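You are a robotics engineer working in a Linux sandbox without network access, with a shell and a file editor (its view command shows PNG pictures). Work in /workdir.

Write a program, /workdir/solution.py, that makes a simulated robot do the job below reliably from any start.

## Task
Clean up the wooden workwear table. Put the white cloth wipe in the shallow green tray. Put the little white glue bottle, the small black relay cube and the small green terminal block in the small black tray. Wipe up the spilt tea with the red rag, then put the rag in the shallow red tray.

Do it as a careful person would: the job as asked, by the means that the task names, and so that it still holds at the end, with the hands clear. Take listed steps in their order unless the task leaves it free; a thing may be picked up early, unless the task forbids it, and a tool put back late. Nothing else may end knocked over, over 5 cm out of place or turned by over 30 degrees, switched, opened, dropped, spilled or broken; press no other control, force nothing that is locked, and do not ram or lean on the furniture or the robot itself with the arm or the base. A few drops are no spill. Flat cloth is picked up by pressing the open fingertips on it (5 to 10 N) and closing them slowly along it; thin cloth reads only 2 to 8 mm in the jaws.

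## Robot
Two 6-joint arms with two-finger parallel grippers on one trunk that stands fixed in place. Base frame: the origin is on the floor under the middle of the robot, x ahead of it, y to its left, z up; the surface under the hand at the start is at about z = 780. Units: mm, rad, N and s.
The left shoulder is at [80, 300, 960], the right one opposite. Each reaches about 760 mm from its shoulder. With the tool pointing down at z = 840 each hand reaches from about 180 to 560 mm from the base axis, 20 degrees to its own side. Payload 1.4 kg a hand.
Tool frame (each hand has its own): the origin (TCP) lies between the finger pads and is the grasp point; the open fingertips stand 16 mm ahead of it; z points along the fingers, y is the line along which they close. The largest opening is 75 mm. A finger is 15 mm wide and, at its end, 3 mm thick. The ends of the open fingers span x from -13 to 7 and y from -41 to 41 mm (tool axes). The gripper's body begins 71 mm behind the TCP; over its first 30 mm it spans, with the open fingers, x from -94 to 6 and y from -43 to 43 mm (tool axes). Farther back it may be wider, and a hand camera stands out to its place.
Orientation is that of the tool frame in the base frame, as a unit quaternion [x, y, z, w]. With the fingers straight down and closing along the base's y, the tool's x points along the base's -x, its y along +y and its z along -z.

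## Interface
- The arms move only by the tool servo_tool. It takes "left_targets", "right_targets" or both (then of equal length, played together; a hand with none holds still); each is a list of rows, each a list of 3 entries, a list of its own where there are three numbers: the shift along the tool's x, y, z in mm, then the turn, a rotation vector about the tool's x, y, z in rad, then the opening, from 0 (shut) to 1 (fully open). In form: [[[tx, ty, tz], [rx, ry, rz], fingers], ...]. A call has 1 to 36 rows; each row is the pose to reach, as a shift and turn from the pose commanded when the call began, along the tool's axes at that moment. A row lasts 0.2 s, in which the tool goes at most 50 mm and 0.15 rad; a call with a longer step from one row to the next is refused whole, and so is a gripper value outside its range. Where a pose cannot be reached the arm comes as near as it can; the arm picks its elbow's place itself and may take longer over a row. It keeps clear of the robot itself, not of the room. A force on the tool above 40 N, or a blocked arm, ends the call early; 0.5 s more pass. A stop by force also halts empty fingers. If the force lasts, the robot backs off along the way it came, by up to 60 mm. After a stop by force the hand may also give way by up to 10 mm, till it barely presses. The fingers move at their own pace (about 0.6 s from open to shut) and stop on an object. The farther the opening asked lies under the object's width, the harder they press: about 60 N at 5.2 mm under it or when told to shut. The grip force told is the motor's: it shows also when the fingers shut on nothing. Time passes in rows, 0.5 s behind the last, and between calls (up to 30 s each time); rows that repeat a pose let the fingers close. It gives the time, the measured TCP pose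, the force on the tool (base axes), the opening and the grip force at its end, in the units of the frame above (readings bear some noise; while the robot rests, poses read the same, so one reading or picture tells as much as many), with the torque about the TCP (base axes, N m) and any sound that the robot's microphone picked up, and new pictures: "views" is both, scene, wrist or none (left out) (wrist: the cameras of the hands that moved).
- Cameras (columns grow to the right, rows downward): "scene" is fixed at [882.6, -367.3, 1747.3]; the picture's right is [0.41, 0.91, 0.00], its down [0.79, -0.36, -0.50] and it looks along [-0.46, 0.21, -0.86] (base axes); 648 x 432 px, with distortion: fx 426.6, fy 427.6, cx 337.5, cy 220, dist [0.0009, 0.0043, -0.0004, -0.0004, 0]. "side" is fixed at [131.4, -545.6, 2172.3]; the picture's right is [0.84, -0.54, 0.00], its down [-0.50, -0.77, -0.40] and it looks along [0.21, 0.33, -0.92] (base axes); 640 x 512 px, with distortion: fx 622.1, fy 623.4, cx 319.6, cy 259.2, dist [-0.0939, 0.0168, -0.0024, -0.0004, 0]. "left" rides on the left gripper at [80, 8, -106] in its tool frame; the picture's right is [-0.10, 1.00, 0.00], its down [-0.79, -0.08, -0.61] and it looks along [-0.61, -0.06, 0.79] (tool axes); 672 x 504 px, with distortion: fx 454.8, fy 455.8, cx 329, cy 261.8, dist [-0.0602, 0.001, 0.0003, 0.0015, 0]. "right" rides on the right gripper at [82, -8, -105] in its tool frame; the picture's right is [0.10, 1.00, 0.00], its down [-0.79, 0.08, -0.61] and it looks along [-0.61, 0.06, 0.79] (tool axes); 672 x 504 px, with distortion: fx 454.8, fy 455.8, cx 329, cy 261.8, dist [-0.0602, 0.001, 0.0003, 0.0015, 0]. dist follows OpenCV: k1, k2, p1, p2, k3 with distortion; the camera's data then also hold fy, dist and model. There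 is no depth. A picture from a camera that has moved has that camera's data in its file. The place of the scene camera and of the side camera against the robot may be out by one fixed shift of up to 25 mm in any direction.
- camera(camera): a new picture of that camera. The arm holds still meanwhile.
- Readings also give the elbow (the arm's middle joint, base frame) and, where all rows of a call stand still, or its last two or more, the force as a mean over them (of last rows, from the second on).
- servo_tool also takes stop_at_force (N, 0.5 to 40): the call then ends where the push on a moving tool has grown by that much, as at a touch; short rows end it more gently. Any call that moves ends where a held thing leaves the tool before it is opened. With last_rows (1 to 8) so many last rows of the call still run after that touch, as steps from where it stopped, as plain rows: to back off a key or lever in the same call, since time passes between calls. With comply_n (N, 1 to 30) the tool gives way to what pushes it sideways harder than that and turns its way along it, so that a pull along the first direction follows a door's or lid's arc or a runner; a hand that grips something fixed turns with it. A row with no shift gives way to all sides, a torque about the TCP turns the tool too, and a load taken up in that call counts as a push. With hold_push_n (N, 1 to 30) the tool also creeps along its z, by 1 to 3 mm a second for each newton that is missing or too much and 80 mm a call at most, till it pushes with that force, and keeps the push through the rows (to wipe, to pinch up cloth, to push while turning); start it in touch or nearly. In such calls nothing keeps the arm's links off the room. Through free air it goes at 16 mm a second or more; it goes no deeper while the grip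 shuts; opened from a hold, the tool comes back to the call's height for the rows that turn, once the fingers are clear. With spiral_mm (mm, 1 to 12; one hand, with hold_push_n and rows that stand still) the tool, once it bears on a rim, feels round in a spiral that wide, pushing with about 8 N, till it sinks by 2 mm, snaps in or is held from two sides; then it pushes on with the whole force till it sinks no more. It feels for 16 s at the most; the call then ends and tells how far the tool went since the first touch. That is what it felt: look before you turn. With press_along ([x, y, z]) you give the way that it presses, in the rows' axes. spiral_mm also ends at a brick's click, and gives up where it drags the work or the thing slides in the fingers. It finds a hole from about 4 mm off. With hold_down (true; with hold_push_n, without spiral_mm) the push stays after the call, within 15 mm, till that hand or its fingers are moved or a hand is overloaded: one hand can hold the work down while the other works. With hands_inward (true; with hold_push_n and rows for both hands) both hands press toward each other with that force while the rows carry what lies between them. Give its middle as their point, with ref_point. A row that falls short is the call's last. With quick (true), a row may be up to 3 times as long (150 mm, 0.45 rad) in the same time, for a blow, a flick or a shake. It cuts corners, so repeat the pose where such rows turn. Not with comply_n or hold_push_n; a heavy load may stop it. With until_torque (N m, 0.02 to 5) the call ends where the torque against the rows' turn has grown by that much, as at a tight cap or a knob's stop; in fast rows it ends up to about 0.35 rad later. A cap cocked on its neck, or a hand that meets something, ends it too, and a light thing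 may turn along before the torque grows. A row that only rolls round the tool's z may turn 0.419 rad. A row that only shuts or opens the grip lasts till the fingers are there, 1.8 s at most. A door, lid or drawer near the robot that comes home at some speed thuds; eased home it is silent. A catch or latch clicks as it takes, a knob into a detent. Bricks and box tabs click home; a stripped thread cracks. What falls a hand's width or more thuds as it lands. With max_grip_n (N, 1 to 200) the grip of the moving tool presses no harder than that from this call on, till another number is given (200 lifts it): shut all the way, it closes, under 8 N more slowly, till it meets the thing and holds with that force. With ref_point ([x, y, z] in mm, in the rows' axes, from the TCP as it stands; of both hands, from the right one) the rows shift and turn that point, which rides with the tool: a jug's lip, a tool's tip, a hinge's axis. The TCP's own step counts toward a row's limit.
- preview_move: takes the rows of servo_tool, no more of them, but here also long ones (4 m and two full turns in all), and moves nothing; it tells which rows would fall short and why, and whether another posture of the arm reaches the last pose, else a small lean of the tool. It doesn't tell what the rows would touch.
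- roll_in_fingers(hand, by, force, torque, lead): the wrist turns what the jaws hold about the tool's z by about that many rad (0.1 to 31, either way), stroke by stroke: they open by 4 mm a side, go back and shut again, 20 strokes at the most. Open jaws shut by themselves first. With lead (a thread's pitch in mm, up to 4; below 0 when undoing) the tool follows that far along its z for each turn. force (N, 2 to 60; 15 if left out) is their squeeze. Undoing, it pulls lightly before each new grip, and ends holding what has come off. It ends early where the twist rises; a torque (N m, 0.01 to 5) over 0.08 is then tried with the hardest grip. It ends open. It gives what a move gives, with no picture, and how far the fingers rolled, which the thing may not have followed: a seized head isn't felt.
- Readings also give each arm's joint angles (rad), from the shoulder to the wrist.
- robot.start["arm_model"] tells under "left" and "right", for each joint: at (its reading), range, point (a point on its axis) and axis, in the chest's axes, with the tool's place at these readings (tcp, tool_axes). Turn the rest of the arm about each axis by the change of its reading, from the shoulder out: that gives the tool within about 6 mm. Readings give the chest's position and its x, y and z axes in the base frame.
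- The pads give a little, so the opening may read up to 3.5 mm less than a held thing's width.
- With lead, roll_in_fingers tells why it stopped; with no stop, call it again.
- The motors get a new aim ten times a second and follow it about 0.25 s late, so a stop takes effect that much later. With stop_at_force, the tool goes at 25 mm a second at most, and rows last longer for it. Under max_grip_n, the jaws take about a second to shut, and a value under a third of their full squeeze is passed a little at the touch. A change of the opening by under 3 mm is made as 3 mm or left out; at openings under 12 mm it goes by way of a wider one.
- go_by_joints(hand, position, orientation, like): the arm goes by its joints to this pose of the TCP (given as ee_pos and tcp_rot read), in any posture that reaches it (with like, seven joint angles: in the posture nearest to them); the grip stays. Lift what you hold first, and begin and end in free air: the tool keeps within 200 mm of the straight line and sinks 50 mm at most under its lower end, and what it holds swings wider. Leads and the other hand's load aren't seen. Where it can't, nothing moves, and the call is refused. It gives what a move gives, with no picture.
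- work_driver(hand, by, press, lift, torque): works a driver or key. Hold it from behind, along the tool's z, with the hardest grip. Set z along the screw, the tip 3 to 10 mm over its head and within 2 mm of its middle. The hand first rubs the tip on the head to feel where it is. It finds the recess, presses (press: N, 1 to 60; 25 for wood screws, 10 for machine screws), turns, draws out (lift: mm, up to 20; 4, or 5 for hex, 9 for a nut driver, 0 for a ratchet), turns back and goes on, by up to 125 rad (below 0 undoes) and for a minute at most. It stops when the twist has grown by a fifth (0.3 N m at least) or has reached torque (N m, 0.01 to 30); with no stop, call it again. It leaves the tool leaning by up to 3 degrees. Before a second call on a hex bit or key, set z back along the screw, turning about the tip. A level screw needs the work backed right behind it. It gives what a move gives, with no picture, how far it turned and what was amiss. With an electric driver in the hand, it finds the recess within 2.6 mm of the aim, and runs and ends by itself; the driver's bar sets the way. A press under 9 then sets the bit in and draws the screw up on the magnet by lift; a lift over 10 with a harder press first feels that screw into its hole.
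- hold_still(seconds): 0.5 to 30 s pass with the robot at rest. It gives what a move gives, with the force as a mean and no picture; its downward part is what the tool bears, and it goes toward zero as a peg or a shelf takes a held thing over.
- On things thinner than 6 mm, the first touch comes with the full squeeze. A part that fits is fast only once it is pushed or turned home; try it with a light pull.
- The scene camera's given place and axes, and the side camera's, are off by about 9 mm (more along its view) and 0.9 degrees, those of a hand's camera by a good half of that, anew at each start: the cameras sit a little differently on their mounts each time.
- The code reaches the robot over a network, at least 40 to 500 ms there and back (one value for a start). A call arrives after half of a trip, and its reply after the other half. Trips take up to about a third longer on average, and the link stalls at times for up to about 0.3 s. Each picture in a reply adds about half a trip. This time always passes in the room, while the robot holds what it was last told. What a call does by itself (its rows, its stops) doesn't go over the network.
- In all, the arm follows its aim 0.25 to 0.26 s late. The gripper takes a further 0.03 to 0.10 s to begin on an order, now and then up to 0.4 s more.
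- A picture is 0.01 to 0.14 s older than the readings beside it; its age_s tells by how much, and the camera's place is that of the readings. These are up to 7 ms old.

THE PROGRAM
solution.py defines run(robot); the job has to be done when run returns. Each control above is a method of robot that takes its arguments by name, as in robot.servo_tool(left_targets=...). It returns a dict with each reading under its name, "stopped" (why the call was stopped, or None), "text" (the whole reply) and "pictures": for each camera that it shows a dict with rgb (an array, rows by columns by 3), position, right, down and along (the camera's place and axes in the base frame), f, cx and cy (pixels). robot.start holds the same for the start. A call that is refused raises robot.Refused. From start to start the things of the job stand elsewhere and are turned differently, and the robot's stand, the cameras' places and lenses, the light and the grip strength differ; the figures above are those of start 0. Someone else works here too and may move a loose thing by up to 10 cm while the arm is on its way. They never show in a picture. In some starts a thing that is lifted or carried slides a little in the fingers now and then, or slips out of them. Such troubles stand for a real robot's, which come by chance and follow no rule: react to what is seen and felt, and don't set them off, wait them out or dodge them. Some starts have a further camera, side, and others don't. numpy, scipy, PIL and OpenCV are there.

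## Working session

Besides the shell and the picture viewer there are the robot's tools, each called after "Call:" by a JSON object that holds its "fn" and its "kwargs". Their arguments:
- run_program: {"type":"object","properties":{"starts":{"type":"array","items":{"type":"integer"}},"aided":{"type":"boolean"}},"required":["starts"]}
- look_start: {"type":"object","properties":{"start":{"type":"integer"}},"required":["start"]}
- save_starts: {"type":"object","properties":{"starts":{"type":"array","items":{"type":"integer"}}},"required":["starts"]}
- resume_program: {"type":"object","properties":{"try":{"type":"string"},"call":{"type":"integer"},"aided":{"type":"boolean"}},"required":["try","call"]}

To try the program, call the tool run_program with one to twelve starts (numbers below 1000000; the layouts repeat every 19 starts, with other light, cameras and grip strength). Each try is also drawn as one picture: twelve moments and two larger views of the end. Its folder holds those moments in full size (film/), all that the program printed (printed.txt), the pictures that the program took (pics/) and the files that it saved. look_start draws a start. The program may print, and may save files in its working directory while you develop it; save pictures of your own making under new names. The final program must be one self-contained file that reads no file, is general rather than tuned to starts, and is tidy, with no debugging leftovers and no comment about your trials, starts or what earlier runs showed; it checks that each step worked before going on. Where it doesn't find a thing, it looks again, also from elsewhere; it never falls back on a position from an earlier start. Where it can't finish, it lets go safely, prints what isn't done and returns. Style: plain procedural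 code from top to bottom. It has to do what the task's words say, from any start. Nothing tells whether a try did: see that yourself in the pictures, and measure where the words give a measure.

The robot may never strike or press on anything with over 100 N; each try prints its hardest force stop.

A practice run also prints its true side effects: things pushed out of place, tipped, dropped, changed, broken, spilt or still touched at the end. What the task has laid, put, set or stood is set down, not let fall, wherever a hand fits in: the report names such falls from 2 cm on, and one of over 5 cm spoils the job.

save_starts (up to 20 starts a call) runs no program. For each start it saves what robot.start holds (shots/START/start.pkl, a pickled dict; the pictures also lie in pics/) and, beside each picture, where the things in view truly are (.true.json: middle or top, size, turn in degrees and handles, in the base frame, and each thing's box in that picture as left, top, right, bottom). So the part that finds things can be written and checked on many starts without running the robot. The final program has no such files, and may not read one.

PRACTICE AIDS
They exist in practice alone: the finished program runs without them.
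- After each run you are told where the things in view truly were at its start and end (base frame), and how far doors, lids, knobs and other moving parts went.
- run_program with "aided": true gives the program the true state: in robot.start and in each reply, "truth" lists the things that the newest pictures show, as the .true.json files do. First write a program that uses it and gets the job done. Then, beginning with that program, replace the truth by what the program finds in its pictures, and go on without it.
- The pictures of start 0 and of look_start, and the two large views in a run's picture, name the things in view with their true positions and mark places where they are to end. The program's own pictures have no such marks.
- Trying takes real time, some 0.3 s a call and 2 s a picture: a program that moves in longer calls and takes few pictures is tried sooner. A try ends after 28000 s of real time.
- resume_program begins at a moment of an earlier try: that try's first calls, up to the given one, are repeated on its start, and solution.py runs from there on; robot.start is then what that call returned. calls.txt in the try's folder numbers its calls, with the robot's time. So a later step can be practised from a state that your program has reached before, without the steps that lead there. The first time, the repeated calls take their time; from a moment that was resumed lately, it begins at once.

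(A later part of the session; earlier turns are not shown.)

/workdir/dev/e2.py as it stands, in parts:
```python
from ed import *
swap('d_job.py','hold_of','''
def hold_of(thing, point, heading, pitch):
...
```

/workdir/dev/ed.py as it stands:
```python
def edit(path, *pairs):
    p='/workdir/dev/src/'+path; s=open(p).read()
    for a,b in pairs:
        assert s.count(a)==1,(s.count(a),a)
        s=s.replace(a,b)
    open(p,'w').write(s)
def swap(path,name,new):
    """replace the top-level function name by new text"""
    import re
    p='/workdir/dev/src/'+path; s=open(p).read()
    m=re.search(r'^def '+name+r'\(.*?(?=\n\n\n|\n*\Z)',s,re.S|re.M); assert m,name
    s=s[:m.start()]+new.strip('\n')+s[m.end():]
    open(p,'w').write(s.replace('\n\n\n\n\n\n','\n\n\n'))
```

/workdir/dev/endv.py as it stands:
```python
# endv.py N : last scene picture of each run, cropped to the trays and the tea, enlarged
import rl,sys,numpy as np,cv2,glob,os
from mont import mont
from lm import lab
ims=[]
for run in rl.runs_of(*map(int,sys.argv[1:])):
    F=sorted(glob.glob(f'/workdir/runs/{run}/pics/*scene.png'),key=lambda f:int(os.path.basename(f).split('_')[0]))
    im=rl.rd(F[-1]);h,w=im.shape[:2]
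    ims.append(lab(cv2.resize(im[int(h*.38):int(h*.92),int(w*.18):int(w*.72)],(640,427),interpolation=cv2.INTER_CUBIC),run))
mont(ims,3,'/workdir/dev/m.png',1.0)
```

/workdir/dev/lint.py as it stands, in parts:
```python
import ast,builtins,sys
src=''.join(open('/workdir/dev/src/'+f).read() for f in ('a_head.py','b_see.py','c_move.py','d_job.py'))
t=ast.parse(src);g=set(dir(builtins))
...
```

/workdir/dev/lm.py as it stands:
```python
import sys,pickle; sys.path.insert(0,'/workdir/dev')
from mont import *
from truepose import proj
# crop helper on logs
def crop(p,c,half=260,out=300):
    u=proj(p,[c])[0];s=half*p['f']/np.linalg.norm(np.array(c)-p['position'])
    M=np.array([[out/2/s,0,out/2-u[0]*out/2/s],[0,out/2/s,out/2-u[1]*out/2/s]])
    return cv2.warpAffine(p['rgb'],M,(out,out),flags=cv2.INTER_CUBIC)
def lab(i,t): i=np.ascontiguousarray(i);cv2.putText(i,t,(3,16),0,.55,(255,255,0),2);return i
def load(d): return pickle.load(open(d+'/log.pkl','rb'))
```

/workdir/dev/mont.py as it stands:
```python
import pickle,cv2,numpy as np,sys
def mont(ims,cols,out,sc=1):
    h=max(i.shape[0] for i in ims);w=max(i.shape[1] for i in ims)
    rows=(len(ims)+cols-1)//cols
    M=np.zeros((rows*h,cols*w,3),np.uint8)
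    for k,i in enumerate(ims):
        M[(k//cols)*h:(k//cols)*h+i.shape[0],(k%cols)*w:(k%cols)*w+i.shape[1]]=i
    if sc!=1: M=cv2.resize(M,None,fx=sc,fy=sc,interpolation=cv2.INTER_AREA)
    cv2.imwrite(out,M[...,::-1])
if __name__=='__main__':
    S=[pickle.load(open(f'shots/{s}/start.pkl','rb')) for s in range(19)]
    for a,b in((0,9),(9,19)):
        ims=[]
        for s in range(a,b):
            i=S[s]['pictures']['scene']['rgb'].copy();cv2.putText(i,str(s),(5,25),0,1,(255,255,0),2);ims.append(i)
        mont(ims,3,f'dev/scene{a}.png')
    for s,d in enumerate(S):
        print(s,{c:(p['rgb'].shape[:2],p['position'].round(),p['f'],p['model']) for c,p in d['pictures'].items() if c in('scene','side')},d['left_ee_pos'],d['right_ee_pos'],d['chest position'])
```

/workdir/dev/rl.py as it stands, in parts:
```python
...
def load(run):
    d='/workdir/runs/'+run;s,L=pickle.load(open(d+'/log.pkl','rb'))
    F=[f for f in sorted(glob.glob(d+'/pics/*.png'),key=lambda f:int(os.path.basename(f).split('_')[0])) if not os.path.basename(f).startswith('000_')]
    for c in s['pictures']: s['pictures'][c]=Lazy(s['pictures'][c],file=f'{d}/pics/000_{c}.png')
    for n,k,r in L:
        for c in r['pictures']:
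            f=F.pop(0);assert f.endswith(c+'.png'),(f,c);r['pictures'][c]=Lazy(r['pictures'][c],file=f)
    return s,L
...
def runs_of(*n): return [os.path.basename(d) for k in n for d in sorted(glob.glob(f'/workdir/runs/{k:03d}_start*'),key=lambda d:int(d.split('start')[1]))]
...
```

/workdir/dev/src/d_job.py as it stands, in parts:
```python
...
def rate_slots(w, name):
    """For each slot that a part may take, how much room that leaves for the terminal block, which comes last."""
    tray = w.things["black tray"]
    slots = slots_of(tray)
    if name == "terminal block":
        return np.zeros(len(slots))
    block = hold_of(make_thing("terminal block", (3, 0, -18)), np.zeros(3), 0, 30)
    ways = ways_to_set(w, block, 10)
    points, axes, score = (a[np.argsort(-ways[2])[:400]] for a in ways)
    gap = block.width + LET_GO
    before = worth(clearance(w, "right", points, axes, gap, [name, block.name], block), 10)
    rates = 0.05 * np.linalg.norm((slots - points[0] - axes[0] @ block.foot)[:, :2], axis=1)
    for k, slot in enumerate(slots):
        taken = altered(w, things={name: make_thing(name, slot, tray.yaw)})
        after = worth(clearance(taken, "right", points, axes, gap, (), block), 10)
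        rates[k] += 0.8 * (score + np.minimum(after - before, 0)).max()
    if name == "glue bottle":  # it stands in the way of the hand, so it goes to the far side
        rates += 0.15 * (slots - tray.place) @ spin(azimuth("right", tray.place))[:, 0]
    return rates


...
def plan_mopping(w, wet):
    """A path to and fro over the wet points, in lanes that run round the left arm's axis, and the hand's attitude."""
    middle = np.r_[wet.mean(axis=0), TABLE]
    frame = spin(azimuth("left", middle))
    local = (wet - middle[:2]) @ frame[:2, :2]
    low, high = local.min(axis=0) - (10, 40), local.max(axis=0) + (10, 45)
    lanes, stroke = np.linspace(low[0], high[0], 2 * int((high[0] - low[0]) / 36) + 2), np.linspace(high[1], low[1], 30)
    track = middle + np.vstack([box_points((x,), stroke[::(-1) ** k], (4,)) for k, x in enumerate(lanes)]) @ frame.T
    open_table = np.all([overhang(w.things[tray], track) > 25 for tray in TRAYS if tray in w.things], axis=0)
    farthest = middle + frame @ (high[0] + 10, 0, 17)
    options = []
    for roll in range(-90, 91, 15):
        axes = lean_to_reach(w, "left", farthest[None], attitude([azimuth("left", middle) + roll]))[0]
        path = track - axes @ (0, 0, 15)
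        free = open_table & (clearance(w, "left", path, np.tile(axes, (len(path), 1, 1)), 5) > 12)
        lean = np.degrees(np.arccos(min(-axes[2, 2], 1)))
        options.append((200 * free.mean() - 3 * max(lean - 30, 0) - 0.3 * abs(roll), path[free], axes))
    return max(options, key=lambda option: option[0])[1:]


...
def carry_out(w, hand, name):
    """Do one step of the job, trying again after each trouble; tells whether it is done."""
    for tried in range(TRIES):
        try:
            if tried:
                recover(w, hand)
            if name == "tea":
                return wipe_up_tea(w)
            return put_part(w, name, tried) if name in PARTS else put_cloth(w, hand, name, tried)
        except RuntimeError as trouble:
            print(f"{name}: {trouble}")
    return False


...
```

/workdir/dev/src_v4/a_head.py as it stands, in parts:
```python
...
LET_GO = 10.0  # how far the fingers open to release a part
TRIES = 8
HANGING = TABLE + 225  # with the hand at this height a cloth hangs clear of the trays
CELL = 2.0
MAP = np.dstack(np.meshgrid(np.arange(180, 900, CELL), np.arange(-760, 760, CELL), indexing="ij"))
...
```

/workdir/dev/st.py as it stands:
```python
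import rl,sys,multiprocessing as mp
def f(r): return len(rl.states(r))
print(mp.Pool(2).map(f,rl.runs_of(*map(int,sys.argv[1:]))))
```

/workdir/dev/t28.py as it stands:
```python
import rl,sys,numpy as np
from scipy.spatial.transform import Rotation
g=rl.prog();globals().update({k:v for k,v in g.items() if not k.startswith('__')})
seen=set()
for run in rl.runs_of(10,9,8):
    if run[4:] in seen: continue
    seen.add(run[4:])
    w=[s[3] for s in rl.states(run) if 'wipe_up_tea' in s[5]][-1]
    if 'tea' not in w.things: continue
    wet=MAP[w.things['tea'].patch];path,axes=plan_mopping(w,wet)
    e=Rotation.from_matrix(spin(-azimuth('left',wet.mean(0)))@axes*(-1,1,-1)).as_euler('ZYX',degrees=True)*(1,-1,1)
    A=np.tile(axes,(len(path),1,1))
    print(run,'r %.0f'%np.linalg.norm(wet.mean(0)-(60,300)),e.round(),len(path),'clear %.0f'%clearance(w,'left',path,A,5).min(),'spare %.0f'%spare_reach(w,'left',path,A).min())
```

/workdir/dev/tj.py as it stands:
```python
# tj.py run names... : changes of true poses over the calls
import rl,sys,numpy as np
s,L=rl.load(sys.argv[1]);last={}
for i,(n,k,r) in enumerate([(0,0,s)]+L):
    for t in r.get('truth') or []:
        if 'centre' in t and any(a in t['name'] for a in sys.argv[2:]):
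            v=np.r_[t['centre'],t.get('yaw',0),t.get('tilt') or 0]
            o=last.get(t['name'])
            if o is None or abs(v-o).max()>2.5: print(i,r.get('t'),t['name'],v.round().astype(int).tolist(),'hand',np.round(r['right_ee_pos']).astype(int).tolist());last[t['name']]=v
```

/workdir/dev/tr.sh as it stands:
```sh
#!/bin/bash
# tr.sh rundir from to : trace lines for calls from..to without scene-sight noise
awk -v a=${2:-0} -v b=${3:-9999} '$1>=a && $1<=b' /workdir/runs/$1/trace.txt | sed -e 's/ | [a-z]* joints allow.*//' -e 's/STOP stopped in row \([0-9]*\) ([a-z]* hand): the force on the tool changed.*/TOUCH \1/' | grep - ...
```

```bash
cd /workdir/dev; python3 - <<'E'
from ed import *
edit('d_job.py',('farthest = middle + frame @ (high[0] + 10, 0, 17)','farthest = middle + frame @ (high[0], 0, 17)'),('rates[k] += 0.8 *','rates[k] += 0.7 *'))
E
python3 t28.py; python3 t27.py -
```

```text
010_start3 r 554 [ 0. 29. -0.] 170 clear 12 spare 1
010_start4 r 603 [ 90.   0. -40.] 152 clear 12 spare -3
010_start9 r 544 [ 0. 24.  0.] 120 clear 20 spare 4
010_start10 r 535 [-0. 27.  0.] 180 clear 28 spare 2
010_start12 r 601 [ 90.  -0. -29.] 172 clear 14 spare -4
010_start14 r 558 [-77.   7.  29.] 180 clear 17 spare -0
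010_start16 r 553 [-0. 33.  0.] 169 clear 12 spare 5
010_start18 r 563 [ 0. 34. -0.] 172 clear 13 spare 3
009_start2 r 551 [ 0. 28.  0.] 172 clear 13 spare 4
009_start6 r 534 [-0. 23.  0.] 172 clear 13 spare -0
009_start11 r 506 [ 0. 20.  0.] 174 clear 12 spare -2
009_start13 r 492 [-0. 18.  0.] 179 clear 18 spare -2
009_start15 r 550 [ 0. 34. -0.] 180 clear 12 spare 3
009_start17 r 534 [ 0. 24. -0.] 175 clear 13 spare -0
008_start0 r 578 [-0. 35. -0.] 180 clear 16 spare 1
008_start1 r 554 [17. 30. -9.] 179 clear 13 spare -0
008_start5 r 551 [-0. 27.  0.] 178 clear 13 spare 3
008_start7 r 505 [ 0. 19. -0.] 180 clear 13 spare -1
008_start8 r 556 [-0. 30. -0.] 180 clear 28 spare 1
b.load    14  14  19  13  13  13  14  20  13  14  14  13  19  13  14  13  13  14  13   8  14  19  13  13  13  14  13  13  14  14  13  13  13  14  20  13  14  13 | mean 14.1 min 7.8
b.hand     8   9   8   9   9  10   7   9  10   9   8   8   9   9   9   8   9   9   9   9   9   8   9   9  10   9   9  10   9   8   8   9   9   8   7   9   9   8 | mean 8.7 min 6.8
r.load     5   7  11   3   8  11   8   9  10   8  10  11  10   7   8   8   3   5   7  13   7  11  14  11  11   8  12  13   6  10   6  10   8   8  11   5  20   7 | mean 9.0 min 3.1
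r.hand     4   5   7   5   5   9   2   5   7   5   6   9   8   5   4   5   5   2   5  10   6   7  10   7   9   3   7  10   5   6   8   8   6   5  11   5   8   4 | mean 6.2 min 1.8
t.load    20  20   1  13  13  12  15  10  12  20  14  11  10  13  16  13  13  14  14  20  20   4   7  12  13  15   9   9  16  12  12   9  13  19   6  13   7  12 | mean 12.7 min 0.9
t.hand    14  14   3  12   9   6   7   7   7  13   9   6   6  10  12   7  10  10  10  14  14   1   5   9   9  11   3   7  10   9   7   4   9  13   4  10   3  10 | mean 8.5 min 0.5
radius   582 605 660 564 610 563 665 572 556 598 605 612 632 589 584 653 589 657 546 582 610 670 567 604 566 659 584 555 599 608 614 633 595 586 659 597 661 553 | mean 603.8 min 545.7
time      11  10   5  13  10  14   5  14  16  11  10   9   8  12  12   6  12   5  17  12  11   5  12  11  14   5   9  17  10   9   9   7  12  11   5  11   5  15 | mean 10.2 min 4.9
```

```bash
cd /workdir/dev; grep -n "farthest\|rates\[k\]" src/d_job.py; python3 lint.py
```

```text
64:        rates[k] += 0.7 * (score + np.minimum(after - before, 0)).max()
382:    farthest = middle + frame @ (high[0], 0, 17)
385:        axes = lean_to_reach(w, "left", farthest[None], attitude([azimuth("left", middle) + roll]))[0]
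unused globals {'run'}
```

```bash
cd /workdir/dev; python3 - <<'E'
from ed import *
edit('d_job.py',('frame @ (high[0], 0, 17)','frame @ (high[0] + 5, 0, 17)'),
('''        except RuntimeError as trouble:
            print(f"{name}: {trouble}")''','''        except TROUBLES as trouble:
            print(f"{name}: {trouble}")'''),
('''        except RuntimeError as trouble:
            print(f"{hand} hand''','''        except TROUBLES as trouble:
            print(f"{hand} hand'''),
('''    except RuntimeError as trouble:
        print(f"first''','''    except TROUBLES as trouble:
        print(f"first'''))
edit('a_head.py',('TRIES = 8\n','''TRIES = 8
TROUBLES = (RuntimeError, ValueError, LookupError, cv2.error)  # a failed check, or a fit with too little to go on
'''))
E
sed -n 70,140p wrap.py; python3 lint.py; ./build.sh
```

```text
        def call(**k):
            try:
                r = getattr(self._r, name)(**k)
            except self.Refused as e:
                _say(f"REFUSED {name} {e}")
                raise
            _LOG.append((name, k, _slim(r)))
            _ST["t"] = r.get("t", _ST["t"])
            for h in ("left", "right"):
                if h + "_targets" in k:
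                    rows = k[h + "_targets"]
                    _say(f". {h[0]} n{len(rows)} d{np.array(rows[-1][0])} o{rows[-1][2] * 75:.0f} => {np.array(r[h + '_ee_pos'])} "
                         f"{_brief(Rotation.from_quat(r[h + '_tcp_rot']).as_matrix())} F{np.array(r[h + '_ft_force'])} g{r[h + '_finger_gap']}/{r[h + '_finger_force']} "
                         + " ".join(f"{n}={v}" for n, v in k.items() if "targets" not in n and n != "press_along") + (f" STOP {r['stopped']}" if r["stopped"] else "")
                         + "".join(" | " + l[:160] for l in r["text"].split("\n") if l and not l.startswith(("left", "right", "chest", "t:", "truth"))))
            if name != "servo_tool":
                _say(f". {name} {k}")
            return r
        return call


for _n in _LOUD:
    if _n in globals():
        globals()[_n] = _traced(globals()[_n])
for _n in _QUIET:
    if _n in globals():
        globals()[_n] = _traced(globals()[_n], True)
_run = run
_let_go = let_go


def let_go(w, hand, beyond):
    if "truth" in w.robot.start:
        for t in w.reply.get("truth") or []:
            if t["name"] in ("glue bottle", "relay", "four-way terminal block", "black parts tray") and "centre" in t:
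                _say(f"TRUTH before let_go {t['name']} {t['centre']} yaw {t['yaw']} tilt {t.get('tilt')} z {t.get('foot_top_z')}")
    return _let_go(w, hand, beyond)


def run(robot):
    t0 = _time.process_time()
    try:
        _run(_Proxy(robot))
    except Exception:
        print(_tb.format_exc()[-1500:])
    finally:
        _pk.dump((_slim(robot.start), _LOG), open("log.pkl", "wb"))
        open("trace.txt", "w").write("\n".join(_TR) + "\n")
        print(f"calls {len(_LOG)} t {_ST['t']:.0f} cpu {_time.process_time() - t0:.0f}")
unused globals {'run'}
1539 ../solution.py
```

Call:
{"fn": "run_program", "kwargs": {"starts": [4,18,100,101,102,103,104,105], "aided": true}}

```text
start 4: the program ran to its end; ended at 326 s after 166 calls; force stops 0; side effects: none; picture: runs/011_start4/film.png
truly, at the start (base frame, mm): white wipe middle [450.0, -282.0, 781.0], its own corners [[551.0, -331.0, 781.0], [549.0, -331.0, 783.0], [351.0, -326.0, 782.0], [351.0, -329.0, 781.0]], 52% lying open; green pass tray top [440.0, -120.0, 783.0], turned 180.0 degrees; glue bottle middle [437.0, -510.0, 827.0], turned -66.0 degrees; black parts tray middle [666.0, -231.0, 800.0], turned -25.0 degrees; relay middle [540.0, -425.0, 793.0], turned -105.0 degrees; four-way terminal block middle [606.0, -427.0, 789.0], turned -46.0 degrees; shop rag middle [498.0, 291.0, 781.0], its own corners [[637.0, 184.0, 782.0], [608.0, 421.0, 784.0], [368.0, 395.0, 782.0], [396.0, 157.0, 781.0]], 100% lying open; red reject tray middle [410.0, 37.0, 791.0], turned -171.0 degrees; green pass tray middle [440.0, -120.0, 791.0], turned 180.0 degrees
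truly, at the end (base frame, mm): white wipe middle [444.0, -109.0, 796.0], its own corners [[420.0, -181.0, 785.0], [405.0, -152.0, 788.0], [419.0, -119.0, 785.0], [422.0, -128.0, 785.0]], 25% lying open; green pass tray top [440.0, -120.0, 783.0], turned 180.0 degrees; glue bottle middle [706.0, -234.0, 831.0], turned -44.0 degrees; black parts tray middle [668.0, -231.0, 800.0], turned -25.0 degrees; relay middle [664.0, -253.0, 797.0], turned -124.0 degrees; four-way terminal block middle [652.0, -201.0, 793.0], turned -14.0 degrees; shop rag middle [411.0, 40.0, 799.0], its own corners [[442.0, 65.0, 789.0], [477.0, 30.0, 786.0], [402.0, 12.0, 785.0], [369.0, 36.0, 786.0]], 20% lying open; red reject tray middle [410.0, 37.0, 791.0], turned -171.0 degrees; green pass tray middle [440.0, -120.0, 791.0], turned 180.0 degrees
All done.
calls 166 t 326 cpu 20

start 18: the program ran to its end; ended at 285 s after 165 calls; force stops 0; side effects: none; picture: runs/011_start18/film.png
truly, at the start (base frame, mm): white wipe middle [400.0, -332.0, 781.0], its own corners [[501.0, -381.0, 781.0], [499.0, -381.0, 783.0], [301.0, -376.0, 782.0], [301.0, -379.0, 781.0]], 52% lying open; green pass tray top [390.0, -170.0, 783.0], turned 180.0 degrees; glue bottle middle [332.0, -585.0, 827.0], turned 175.0 degrees; black parts tray middle [588.0, -162.0, 800.0], turned 156.0 degrees; relay middle [527.0, -375.0, 793.0], turned -113.0 degrees; four-way terminal block middle [546.0, -470.0, 789.0], turned 83.0 degrees; shop rag middle [448.0, 241.0, 781.0], its own corners [[587.0, 134.0, 782.0], [558.0, 371.0, 784.0], [318.0, 345.0, 782.0], [346.0, 107.0, 781.0]], 100% lying open; red reject tray middle [390.0, 0.0, 791.0], turned -180.0 degrees; green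 pass tray middle [390.0, -170.0, 791.0], turned 180.0 degrees
truly, at the end (base frame, mm): white wipe middle [400.0, -169.0, 792.0], its own corners [[449.0, -151.0, 785.0], [448.0, -142.0, 785.0], [446.0, -179.0, 785.0], [446.0, -173.0, 785.0]], 19% lying open; green pass tray top [390.0, -170.0, 783.0], turned 180.0 degrees; glue bottle middle [624.0, -157.0, 831.0], turned -129.0 degrees; black parts tray middle [588.0, -162.0, 800.0], turned 156.0 degrees; relay middle [620.0, -186.0, 797.0], turned -109.0 degrees; four-way terminal block middle [567.0, -155.0, 793.0], turned 151.0 degrees; shop rag middle [393.0, -5.0, 801.0], its own corners [[448.0, 1.0, 787.0], [408.0, 54.0, 792.0], [360.0, 51.0, 785.0], [378.0, -1.0, 786.0]], 22% lying open; red reject tray middle [390.0, 0.0, 791.0], turned -180.0 degrees; green pass tray middle [390.0, -170.0, 791.0], turned 180.0 degrees
All done.
calls 165 t 285 cpu 24

start 100: the program ran to its end; ended at 371 s after 187 calls; force stops 0; side effects: none; picture: runs/011_start100/film.png
truly, at the start (base frame, mm): white wipe middle [400.0, -282.0, 781.0], its own corners [[501.0, -331.0, 781.0], [499.0, -331.0, 783.0], [301.0, -326.0, 782.0], [301.0, -329.0, 781.0]], 52% lying open; green pass tray top [390.0, -120.0, 783.0], turned 180.0 degrees; glue bottle middle [503.0, -452.0, 827.0], turned -6.0 degrees; black parts tray middle [617.0, -215.0, 800.0], turned -22.0 degrees; relay middle [331.0, -349.0, 793.0], turned 167.0 degrees; four-way terminal block middle [628.0, -374.0, 789.0], turned -116.0 degrees; shop rag middle [448.0, 291.0, 781.0], its own corners [[587.0, 184.0, 782.0], [558.0, 421.0, 784.0], [318.0, 395.0, 782.0], [346.0, 157.0, 781.0]], 100% lying open; red reject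 tray middle [374.0, 51.0, 791.0], turned 18.0 degrees; green pass tray middle [390.0, -120.0, 791.0], turned 180.0 degrees
truly, at the end (base frame, mm): white wipe middle [393.0, -125.0, 791.0], its own corners [[337.0, -115.0, 785.0], [337.0, -120.0, 786.0], [357.0, -97.0, 785.0], [355.0, -106.0, 785.0]], 21% lying open; green pass tray top [390.0, -120.0, 783.0], turned 180.0 degrees; glue bottle middle [655.0, -214.0, 831.0], turned 36.0 degrees; black parts tray middle [617.0, -215.0, 800.0], turned -22.0 degrees; relay middle [623.0, -224.0, 797.0], turned 165.0 degrees; four-way terminal block middle [598.0, -189.0, 793.0], turned -168.0 degrees; shop rag middle [376.0, 46.0, 801.0], its own corners [[380.0, 32.0, 785.0], [385.0, 106.0, 790.0], [345.0, -10.0, 786.0], [339.0, 17.0, 786.0]], 21% lying open; red reject tray middle [374.0, 51.0, 791.0], turned 18.0 degrees; green pass tray middle [390.0, -120.0, 791.0], turned 180.0 degrees
All done.
calls 187 t 371 cpu 28

start 101: the program ran to its end; ended at 288 s after 163 calls; force stops 0; side effects: none; picture: runs/011_start101/film.png
truly, at the start (base frame, mm): white wipe middle [400.0, -232.0, 781.0], its own corners [[501.0, -281.0, 781.0], [499.0, -281.0, 783.0], [301.0, -276.0, 782.0], [301.0, -279.0, 781.0]], 52% lying open; green pass tray top [366.0, -61.0, 783.0], turned 173.0 degrees; glue bottle middle [305.0, -416.0, 827.0], turned 111.0 degrees; black parts tray middle [708.0, -152.0, 800.0], turned -79.0 degrees; relay middle [462.0, -387.0, 793.0], turned -117.0 degrees; four-way terminal block middle [531.0, -328.0, 789.0], turned 81.0 degrees; shop rag middle [448.0, 341.0, 781.0], its own corners [[587.0, 234.0, 782.0], [558.0, 471.0, 784.0], [318.0, 445.0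, 782.0], [346.0, 207.0, 781.0]], 100% lying open; red reject tray middle [392.0, 126.0, 791.0], turned -174.0 degrees; green pass tray middle [366.0, -61.0, 791.0], turned 173.0 degrees
truly, at the end (base frame, mm): white wipe middle [385.0, -58.0, 798.0], its own corners [[437.0, -106.0, 785.0], [314.0, -67.0, 786.0], [316.0, -31.0, 785.0], [442.0, -23.0, 790.0]], 31% lying open; green pass tray top [366.0, -61.0, 783.0], turned 173.0 degrees; glue bottle middle [723.0, -115.0, 831.0], turned -150.0 degrees; black parts tray middle [707.0, -153.0, 800.0], turned -80.0 degrees; relay middle [719.0, -186.0, 797.0], turned -177.0 degrees; four-way terminal block middle [705.0, -151.0, 793.0], turned 10.0 degrees; shop rag middle [381.0, 136.0, 800.0], its own corners [[432.0, 90.0, 785.0], [441.0, 193.0, 789.0], [336.0, 124.0, 792.0], [340.0, 106.0, 785.0]], 22% lying open; red reject tray middle [392.0, 126.0, 791.0], turned -174.0 degrees; green pass tray middle [366.0, -61.0, 791.0], turned 173.0 degrees
All done.
calls 163 t 288 cpu 15

start 102: the program ran to its end; ended at 320 s after 194 calls; force stops 0; side effects: none; picture: runs/011_start102/film.png
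truly, at the start (base frame, mm): white wipe middle [350.0, -282.0, 781.0], its own corners [[451.0, -331.0, 781.0], [449.0, -331.0, 783.0], [251.0, -326.0, 782.0], [251.0, -329.0, 781.0]], 52% lying open; green pass tray top [340.0, -120.0, 783.0], turned 180.0 degrees; glue bottle middle [257.0, -353.0, 827.0], turned -123.0 degrees; black parts tray middle [588.0, -80.0, 800.0], turned -129.0 degrees; relay middle [382.0, -445.0, 793.0], turned -38.0 degrees; four-way terminal block middle [484.0, -500.0, 789.0], turned -128.0 degrees; shop rag middle [398.0, 291.0, 781.0], its own corners [[537.0, 184.0, 782.0], [508.0, 421.0, 784.0], [268.0, 395.0, 782.0], [296.0, 157.0, 781.0]], 100% lying open; red reject tray middle [328.0, 43.0, 791.0], turned 6.0 degrees; green pass tray middle [340.0, -120.0, 791.0], turned 180.0 degrees
truly, at the end (base frame, mm): white wipe middle [346.0, -117.0, 799.0], its own corners [[318.0, -123.0, 785.0], [299.0, -118.0, 785.0], [312.0, -59.0, 785.0], [316.0, -99.0, 785.0]], 25% lying open; green pass tray top [340.0, -120.0, 783.0], turned 180.0 degrees; glue bottle middle [570.0, -105.0, 831.0], turned -55.0 degrees; black parts tray middle [593.0, -77.0, 800.0], turned -129.0 degrees; relay middle [636.0, -58.0, 797.0], turned 46.0 degrees; four-way terminal block middle [594.0, -62.0, 793.0], turned -118.0 degrees; shop rag middle [326.0, 31.0, 801.0], its own corners [[340.0, 21.0, 785.0], [364.0, 104.0, 786.0], [253.0, 41.0, 785.0], [272.0, 62.0, 787.0]], 20% lying open; red reject tray middle [328.0, 43.0, 791.0], turned 6.0 degrees; green pass tray middle [340.0, -120.0, 791.0], turned 180.0 degrees
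All done.
calls 194 t 320 cpu 27

start 103: the program ran to its end; ended at 318 s after 162 calls; force stops 0; side effects: none; picture: runs/011_start103/film.png
truly, at the start (base frame, mm): white wipe middle [400.0, -282.0, 781.0], its own corners [[501.0, -331.0, 781.0], [499.0, -331.0, 783.0], [301.0, -326.0, 782.0], [301.0, -329.0, 781.0]], 52% lying open; green pass tray top [390.0, -120.0, 783.0], turned 180.0 degrees; glue bottle middle [321.0, -456.0, 827.0], turned 145.0 degrees; black parts tray middle [616.0, -317.0, 800.0], turned 139.0 degrees; relay middle [465.0, -550.0, 793.0], turned -61.0 degrees; four-way terminal block middle [596.0, -483.0, 789.0], turned -107.0 degrees; shop rag middle [448.0, 291.0, 781.0], its own corners [[587.0, 184.0, 782.0], [558.0, 421.0, 784.0], [318.0, 395.0, 782.0], [346.0, 157.0, 781.0]], 100% lying open; red reject tray middle [358.0, 37.0, 791.0], turned -175.0 degrees; green pass tray middle [390.0, -120.0, 791.0], turned 180.0 degrees
truly, at the end (base frame, mm): white wipe middle [390.0, -115.0, 799.0], its own corners [[346.0, -125.0, 785.0], [342.0, -129.0, 786.0], [351.0, -101.0, 785.0], [351.0, -110.0, 785.0]], 19% lying open; green pass tray top [390.0, -120.0, 783.0], turned 180.0 degrees; glue bottle middle [660.0, -328.0, 831.0], turned 170.0 degrees; black parts tray middle [616.0, -315.0, 800.0], turned 139.0 degrees; relay middle [629.0, -347.0, 797.0], turned 53.0 degrees; four-way terminal block middle [598.0, -299.0, 793.0], turned 132.0 degrees; shop rag middle [366.0, 50.0, 802.0], its own corners [[370.0, 29.0, 788.0], [402.0, 102.0, 791.0], [280.0, 18.0, 785.0], [336.0, 16.0, 785.0]], 23% lying open; red reject tray middle [358.0, 37.0, 791.0], turned -175.0 degrees; green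 pass tray middle [390.0, -120.0, 791.0], turned 180.0 degrees
All done.
calls 162 t 317 cpu 23

start 104: the program ran to its end; ended at 280 s after 162 calls; force stops 0; side effects: none; picture: runs/011_start104/film.png
truly, at the start (base frame, mm): white wipe middle [400.0, -282.0, 781.0], its own corners [[501.0, -331.0, 781.0], [499.0, -331.0, 783.0], [301.0, -326.0, 782.0], [301.0, -329.0, 781.0]], 52% lying open; green pass tray top [434.0, -131.0, 783.0], turned -20.0 degrees; glue bottle middle [363.0, -492.0, 827.0], turned 47.0 degrees; black parts tray middle [647.0, -187.0, 800.0], turned -65.0 degrees; relay middle [315.0, -392.0, 793.0], turned -161.0 degrees; four-way terminal block middle [557.0, -478.0, 789.0], turned -66.0 degrees; shop rag middle [448.0, 291.0, 781.0], its own corners [[587.0, 184.0, 782.0], [558.0, 421.0, 784.0], [318.0, 395.0, 782.0], [346.0, 157.0, 781.0]], 100% lying open; red reject tray middle [390.0, 50.0, 791.0], turned -180.0 degrees; green pass tray middle [434.0, -131.0, 791.0], turned -20.0 degrees
truly, at the end (base frame, mm): white wipe middle [440.0, -133.0, 790.0], its own corners [[389.0, -101.0, 785.0], [388.0, -105.0, 787.0], [428.0, -64.0, 787.0], [427.0, -63.0, 785.0]], 28% lying open; green pass tray top [434.0, -131.0, 783.0], turned -20.0 degrees; glue bottle middle [696.0, -202.0, 831.0], turned 112.0 degrees; black parts tray middle [654.0, -185.0, 800.0], turned -67.0 degrees; relay middle [663.0, -215.0, 797.0], turned -156.0 degrees; four-way terminal block middle [643.0, -171.0, 793.0], turned 32.0 degrees; shop rag middle [383.0, 52.0, 799.0], its own corners [[379.0, 17.0, 785.0], [467.0, 111.0, 787.0], [376.0, 89.0, 791.0], [355.0, 42.0, 785.0]], 28% lying open; red reject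 tray middle [390.0, 50.0, 791.0], turned -180.0 degrees; green pass tray middle [434.0, -131.0, 791.0], turned -20.0 degrees
All done.
calls 162 t 280 cpu 23

start 105: the program ran to its end; ended at 314 s after 169 calls; force stops 0; side effects: none; picture: runs/011_start105/film.png
truly, at the start (base frame, mm): white wipe middle [400.0, -232.0, 781.0], its own corners [[501.0, -281.0, 781.0], [499.0, -281.0, 783.0], [301.0, -276.0, 782.0], [301.0, -279.0, 781.0]], 52% lying open; green pass tray top [442.0, -67.0, 783.0], turned -2.0 degrees; glue bottle middle [328.0, -321.0, 827.0], turned -27.0 degrees; black parts tray middle [649.0, -160.0, 800.0], turned -41.0 degrees; relay middle [390.0, -404.0, 793.0], turned 101.0 degrees; four-way terminal block middle [612.0, -450.0, 789.0], turned -109.0 degrees; shop rag middle [448.0, 342.0, 781.0], its own corners [[587.0, 235.0, 782.0], [557.0, 472.0, 784.0], [318.0, 445.0, 782.0], [346.0, 208.0, 781.0]], 100% lying open; red reject tray middle [367.0, 108.0, 791.0], turned 167.0 degrees; green pass tray middle [442.0, -67.0, 791.0], turned -2.0 degrees
truly, at the end (base frame, mm): white wipe middle [442.0, -73.0, 796.0], its own corners [[397.0, -86.0, 785.0], [390.0, -85.0, 786.0], [397.0, -47.0, 785.0], [398.0, -61.0, 785.0]], 23% lying open; green pass tray top [442.0, -67.0, 783.0], turned -2.0 degrees; glue bottle middle [705.0, -158.0, 831.0], turned 68.0 degrees; black parts tray middle [654.0, -158.0, 800.0], turned -40.0 degrees; relay middle [683.0, -199.0, 795.0], turned -124.0 degrees; four-way terminal block middle [633.0, -141.0, 793.0], turned -123.0 degrees; shop rag middle [360.0, 100.0, 800.0], its own corners [[426.0, 101.0, 785.0], [383.0, 106.0, 785.0], [340.0, 99.0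, 785.0], [326.0, 113.0, 785.0]], 20% lying open; red reject tray middle [367.0, 108.0, 791.0], turned 167.0 degrees
All done.
calls 169 t 314 cpu 21
```

```bash
cd /workdir/dev; python3 st.py 11; python3 endv.py 11; python3 t19.py 11 | sed 's/\[[^]]*\] //g' | awk '{printf "%s | ", $0} NR%3==0{print ""}'
```

```text
[45, 43, 56, 44, 56, 43, 43, 44]
4 glue   above 1.6  | 4 relay  above 1.1  | 4 termi  above 4.8  | 
18 glue   above 0.1  | 18 relay  above -3.7  | 18 termi  above -2.3  | 
100 glue   above 2.8  | 100 relay  above 6.5  | 100 termi  above 1.6  | 
101 glue   above 6.3  | 101 relay  above -2.7  | 101 termi  above -2.2  | 
102 glue   above 4.3  | 102 relay  above 2.5  | 102 termi  above 1.6  | 
103 glue   above 0.5  | 103 relay  above -1.0  | 103 termi  above 0.5  | 
104 glue   above 4.5  | 104 relay  above 6.3  | 104 termi  above 2.3  | 
105 glue   above 2.2  | 105 relay  above 7.3  | 105 termi  above -0.1  | 
```

View /workdir/dev/m.png

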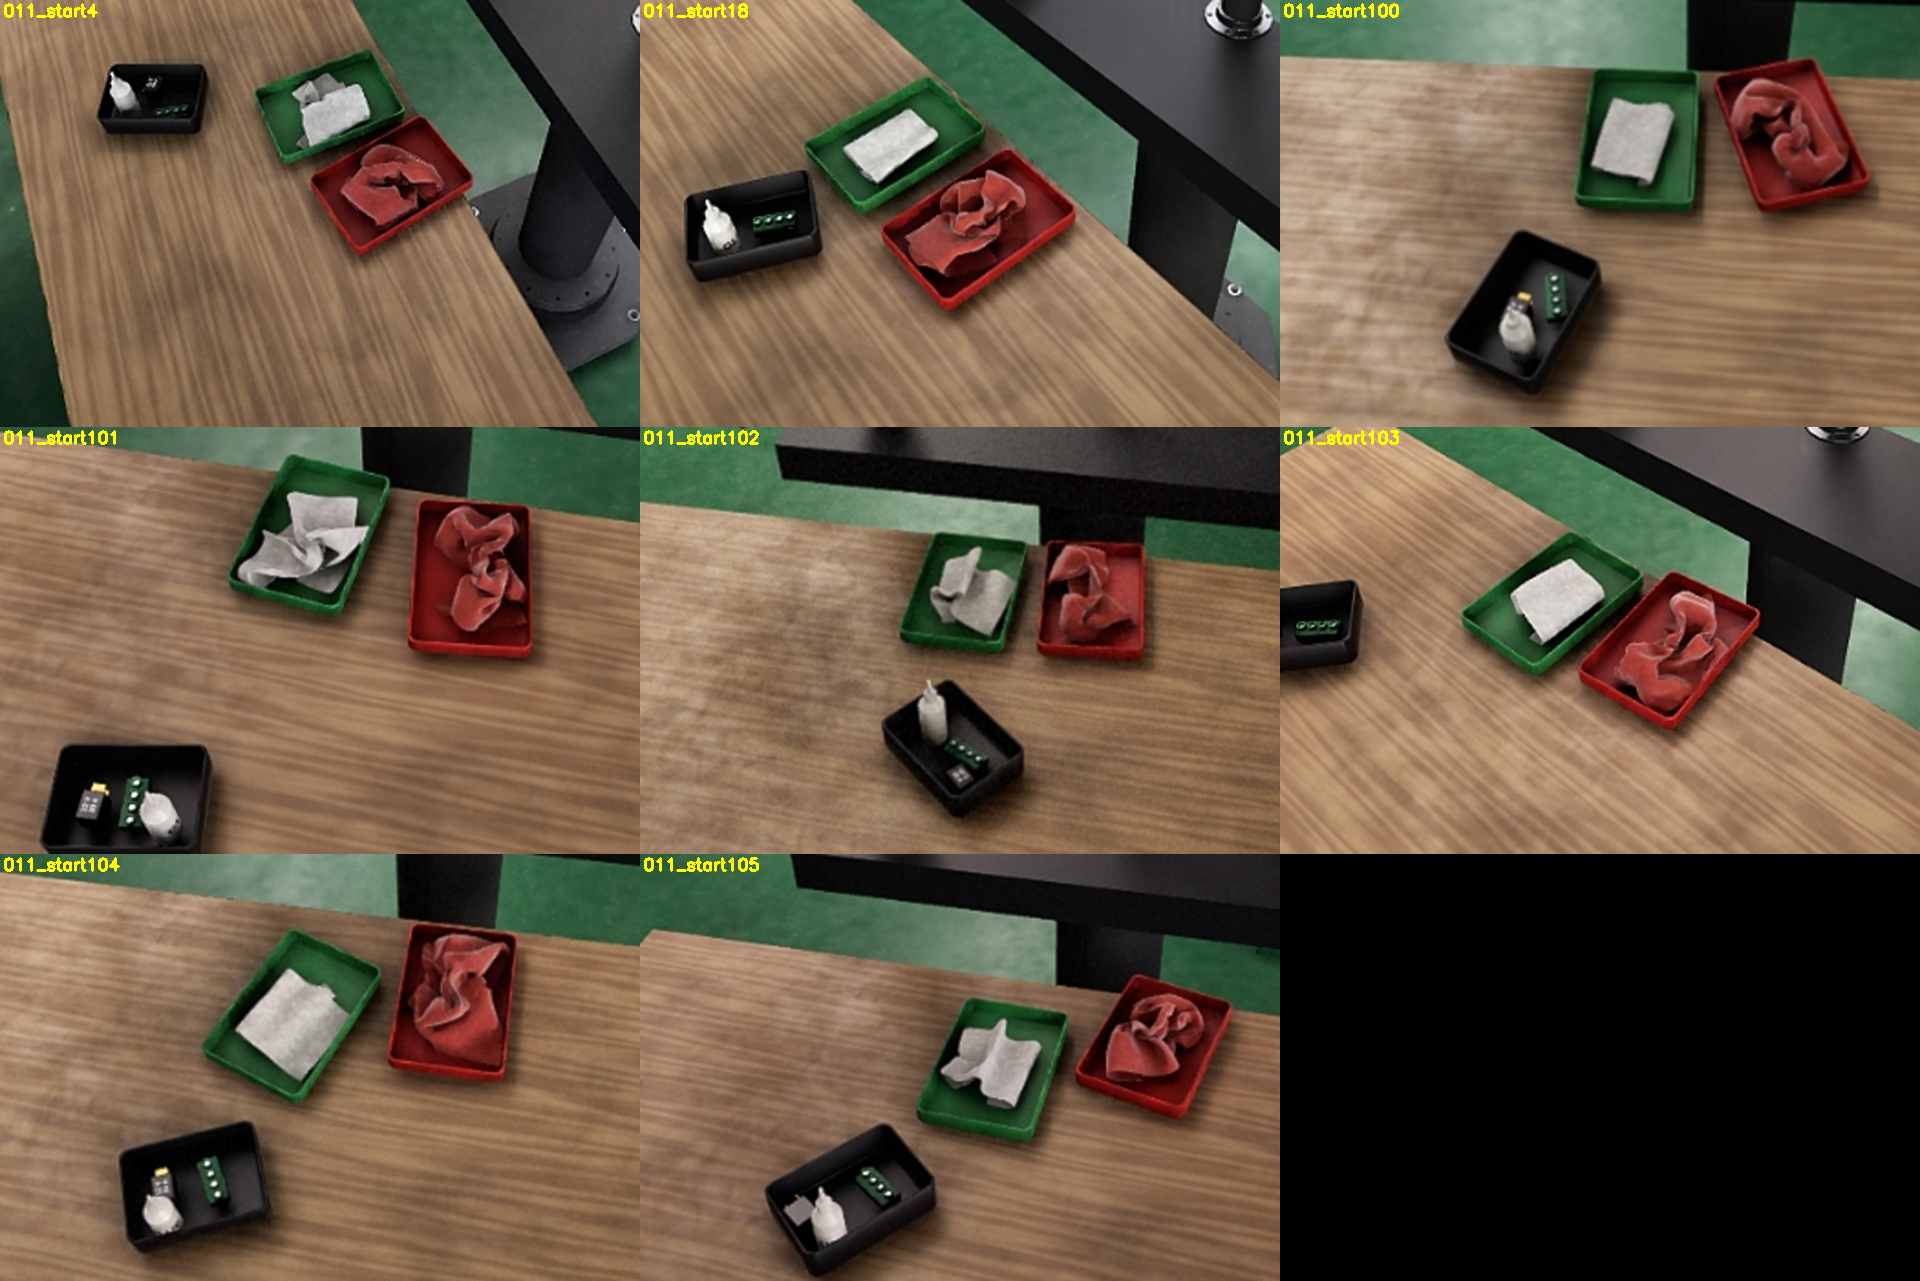

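```bash
cd /workdir/dev; python3 tj.py 011_start105 relay "black parts tray" | tail -32; python3 t19.py 11 | grep "^10[45] relay"; grep -n "put_part" /workdir/runs/011_start105/trace.txt | cut -c1-60
```

```text
0 0.0 black parts tray [649, -160, 800, -41, 0] hand [280, -182, 1012]
0 0.0 relay [390, -404, 793, 101, 0] hand [280, -182, 1012]
55 106.5 black parts tray [653, -158, 800, -40, 0] hand [698, -158, 837]
72 136.4 relay [384, -403, 828, 101, 3] hand [385, -401, 850]
74 141.3 relay [533, -340, 924, 156, 7] hand [529, -333, 949]
75 144.7 relay [668, -185, 858, -144, 13] hand [661, -179, 888]
76 145.6 relay [662, -187, 830, -144, 12] hand [656, -181, 860]
77 146.4 relay [666, -184, 843, -143, 12] hand [660, -181, 873]
81 148.6 relay [665, -185, 835, -143, 12] hand [658, -181, 864]
82 150.2 relay [670, -184, 814, -143, 13] hand [662, -180, 843]
83 151.2 relay [670, -184, 810, -143, 13] hand [662, -180, 838]
84 152.2 relay [672, -184, 807, -143, 14] hand [663, -180, 835]
85 153.2 relay [673, -184, 803, -143, 14] hand [664, -180, 831]
86 154.2 relay [675, -183, 800, -143, 14] hand [666, -180, 827]
87 155.2 relay [680, -182, 800, -143, 15] hand [670, -179, 828]
88 156.3 relay [685, -181, 801, -143, 16] hand [674, -178, 828]
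89 157.3 relay [670, -184, 810, -143, 13] hand [662, -182, 838]
90 159.1 relay [682, -199, 795, -123, 90] hand [665, -181, 843]
104 relay  [33 F1.4 h10] [9 F1.5 h1] [2 F3.0 h0] [1 F5.1 h0] above 6.3 
105 relay  [21 F0.0 h14] [4 F0.0 h11] [3 F0.9 h7] [4 F2.4 h3] [4 F2.8 h0] [-0 F4.0 h0] [0 F5.5 h0] above 7.3 
135: 32   72.8 put_part  glue bottle 0 
235: 60  113.8 put_part  relay 0 
349: 95  167.4 put_part  terminal block 0 
```

```bash
cd /workdir/dev; ./tr.sh 011_start105 81 95 170 | grep -v "sight_rigid <view \(scene\|side\)> \(green\|red\)" | grep -v TRUTH | head -40; cat > t29.py <<'E'
# at release: true foot height and tilt of each part before unwinding, after unwinding, and after the hand has risen
import rl,re,sys,numpy as np
N={'glue bottle':'glue bottle','relay':'relay','terminal block':'four-way terminal block'}
for run in rl.runs_of(*map(int,sys.argv[1:])):
    s,G=rl.load(run);T=lambda i:{t['name']:t for t in G[i-1][2].get('truth') or [] if 'centre' in t};out=''
    for l in re.sub(' +',' ',open(f'/workdir/runs/{run}/trace.txt').read()).split('\n'):
        m=re.search(r'put_part ([a-z ]+) \d',l)
        if m: name=m[1]
        m=re.search(r'^ ?(\d+) \S+ let_go right (\S+)',l)
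        if m:
            c=int(m[1]);f=lambda k:(lambda t:f"{t['foot_top_z'][0]-784:.0f}/{t.get('tilt')}" if t else '-')(T(k).get(N[name]))
            out+=f" | {name[:3]} b{float(m[2]):.0f} {f(c)} {f(c+1)} {f(c+3)}"
    print(run[4:].ljust(9),out)
E
python3 t29.py 10 11
```

```text
 81 148.6 . r n1 d[3.2 1.1 3.7] o0 => [ 657.6 -181.3 863.9] R[ 43.1 32.8 -15.3] F[-9.4 -2.2 -3. ] g21.1/31.4 
 81 148.6 -> 2.0
 81 148.6 touch_down right [ 658.5 -182. 808.3] R[ 44. 30. -15.] 
 82 150.2 . r n5 d[18.1 6.4 27.6] o0 => [ 662. -180.2 842.6] R[ 43.7 33.8 -16.3] F[10.1 2. 0. ] g21.1/31.5 
 83 151.2 . r n2 d[3.9 1.6 5.6] o0 => [ 662.2 -180. 838.4] R[ 43.7 33.9 -16.2] F[1.4 0.2 0. ] g21.1/31.5 
 84 152.2 . r n2 d[3.9 1.6 5.6] o0 => [ 663.4 -179.9 835.1] R[ 43.8 34.2 -16.4] F[-1.3 -1.2 0.9] g21.1/32.0 
 85 153.2 . r n2 d[3.9 1.6 5.6] o0 => [ 664.1 -180.5 831. ] R[ 43.9 34.5 -16.7] F[3. 0.7 2.4] g21.1/31.4 
 86 154.2 . r n2 d[4. 1.7 5.5] o0 => [ 665.8 -179.7 827.4] R[ 44.1 34.9 -17. ] F[1.9 0.3 2.8] g21.1/31.4 
 87 155.2 . r n2 d[4. 1.7 5.5] o0 => [ 670.5 -178.7 827.8] R[ 44.6 36.1 -17.9] F[2.5 0.9 4. ] g21.1/31.8 
 88 156.3 . r n2 d[4.1 1.7 5.4] o0 => [ 674.4 -177.9 827.6] R[ 45.1 37. -18.8] F[4.4 1.9 5.5] g21.1/32.1 
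 88 156.3 -> (7.3, 39.3)
 88 156.3 let_go right 39.3 
 89 157.3 . r n2 d[-23.7 -10.1 -29.7] o0 => [ 662.3 -182.2 838.1] R[ 43.6 33.8 -16.1] F[-8.4 -0.7 -1.6] g21.1/31.7 
 90 159.1 . r n5 d[0 0 0] o31 => [ 664.6 -181.2 843.2] R[ 43.8 34.3 -16.6] F[-4.7 -0.8 0. ] g31.5/0.1 
 90 159.1 rise right 901.1 step=10
 91 161.5 . r n9 d[-39.4 -16.5 -55.3] o31 => [ 665.8 -180.3 911.7] R[ 44.2 34.9 -17.1] F[-0.9 -0.3 -1.2] g31.5/0.1 
 91 161.5 -> ([ 662.3 -182.2 826.1], R[ 44.4 31. -15.7])
 91 161.5 note <relay [ 669.1 -183.9 784. ] yaw -144 (0, 0)> 
 91 161.5 in_black_tray relay 
 91 161.5 look_at right [ 656. -152.2 795. ] 300 
 91 161.5 travel right [ 554. -177.5 931.7] R[13.9 20. -0. ] 
 92 163.3 . r n6 d[ 45.9 55.6 -91.4] o75 => [ 555.9 -178.5 936.3] R[12.8 22. 0.8] F[5.5 1.3 0.4] g74.8/0.0 
 93 163.3 sight_rigid <view right> black tray -> <seen <black tray [ 658.1 -152.4 780. ] yaw 139 (0, 0)> score 0.67>
 93 163.3 note <black tray [ 658.1 -152.4 780. ] yaw 139 (0, 0)> 
 93 163.3 shows_in_tray <view right> relay -> False
 93 163.3 park right 
 93 163.3 travel right [ 256.6 -437.7 1005. ] R[-35. -0. 0.] 
 94 167.4 . r n16 d[ 293.7 -183.4 -208.3] o75 => [ 254.2 -439.6 1018. ] R[-36. 2.6 1.6] F[ 4. -2.7 1.3] g74.8/0.2 
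 95 167.4 sight_rigid <view scene> black tray -> <seen <black tray [ 654.5 -157. 780. ] yaw 140 (0, 0)> score 0.75>
 95 167.4 put_part terminal block 0 
 95 167.4 survey (black tray, green tray, red tray, terminal block) 
start3     | glu b22 0/1 0/2 0/0 | rel b26 0/1 1/2 0/0 | ter b26 0/1 0/1 0/0
start4     | glu b12 0/1 0/1 0/0 | rel b15 0/2 0/2 0/0 | ter b29 0/3 0/2 0/0
start9     | glu b36 0/2 8/1 0/0 | rel b25 0/3 7/1 0/0 | ter b34 0/15 0/15 0/0
start10    | glu b21 0/1 0/2 0/0 | rel b32 0/3 3/0 0/0 | ter b38 0/19 12/16 0/0
start12    | glu b20 0/2 0/1 0/0 | rel b14 0/13 0/14 0/0 | ter b26 0/5 0/4 0/0
start14    | glu b14 0/1 0/1 0/0 | rel b27 0/12 0/13 0/0 | ter b29 0/6 0/4 0/0
start16    | glu b23 0/1 0/2 0/0 | rel b27 0/17 0/15 0/0 | ter b36 0/9 0/6 0/0
start18    | glu b11 0/2 0/2 0/0 | rel b11 -4/0 -4/0 -4/0 | ter b17 0/2 0/2 0/0
start4     | glu b27 0/1 0/2 0/0 | rel b26 0/13 6/13 0/0 | ter b16 0/14 0/13 0/0
start18    | glu b11 0/2 0/2 0/0 | rel b14 0/16 0/16 0/0 | ter b16 0/1 0/2 0/0
start100   | glu b7 3/0 5/1 0/0 | rel b24 0/18 7/16 0/0 | ter b27 0/10 4/9 0/0
start101   | glu b17 0/2 0/2 0/0 | rel b8 0/13 0/13 0/0 | ter b9 0/10 0/10 0/0
start102   | glu b15 0/1 0/1 0/0 | rel b42 0/17 0/14 0/0 | ter b34 0/17 1/15 0/0
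start103   | glu b12 0/1 0/1 0/0 | rel b17 0/14 0/14 0/0 | ter b12 0/6 0/6 0/0
start104   | glu b22 0/1 1/2 0/0 | rel b17 0/2 0/3 0/0 | ter b20 0/15 0/15 0/0
start105   | glu b20 0/1 0/2 0/0 | rel b39 0/16 10/13 0/90 | ter b25 0/10 4/8 0/0
```

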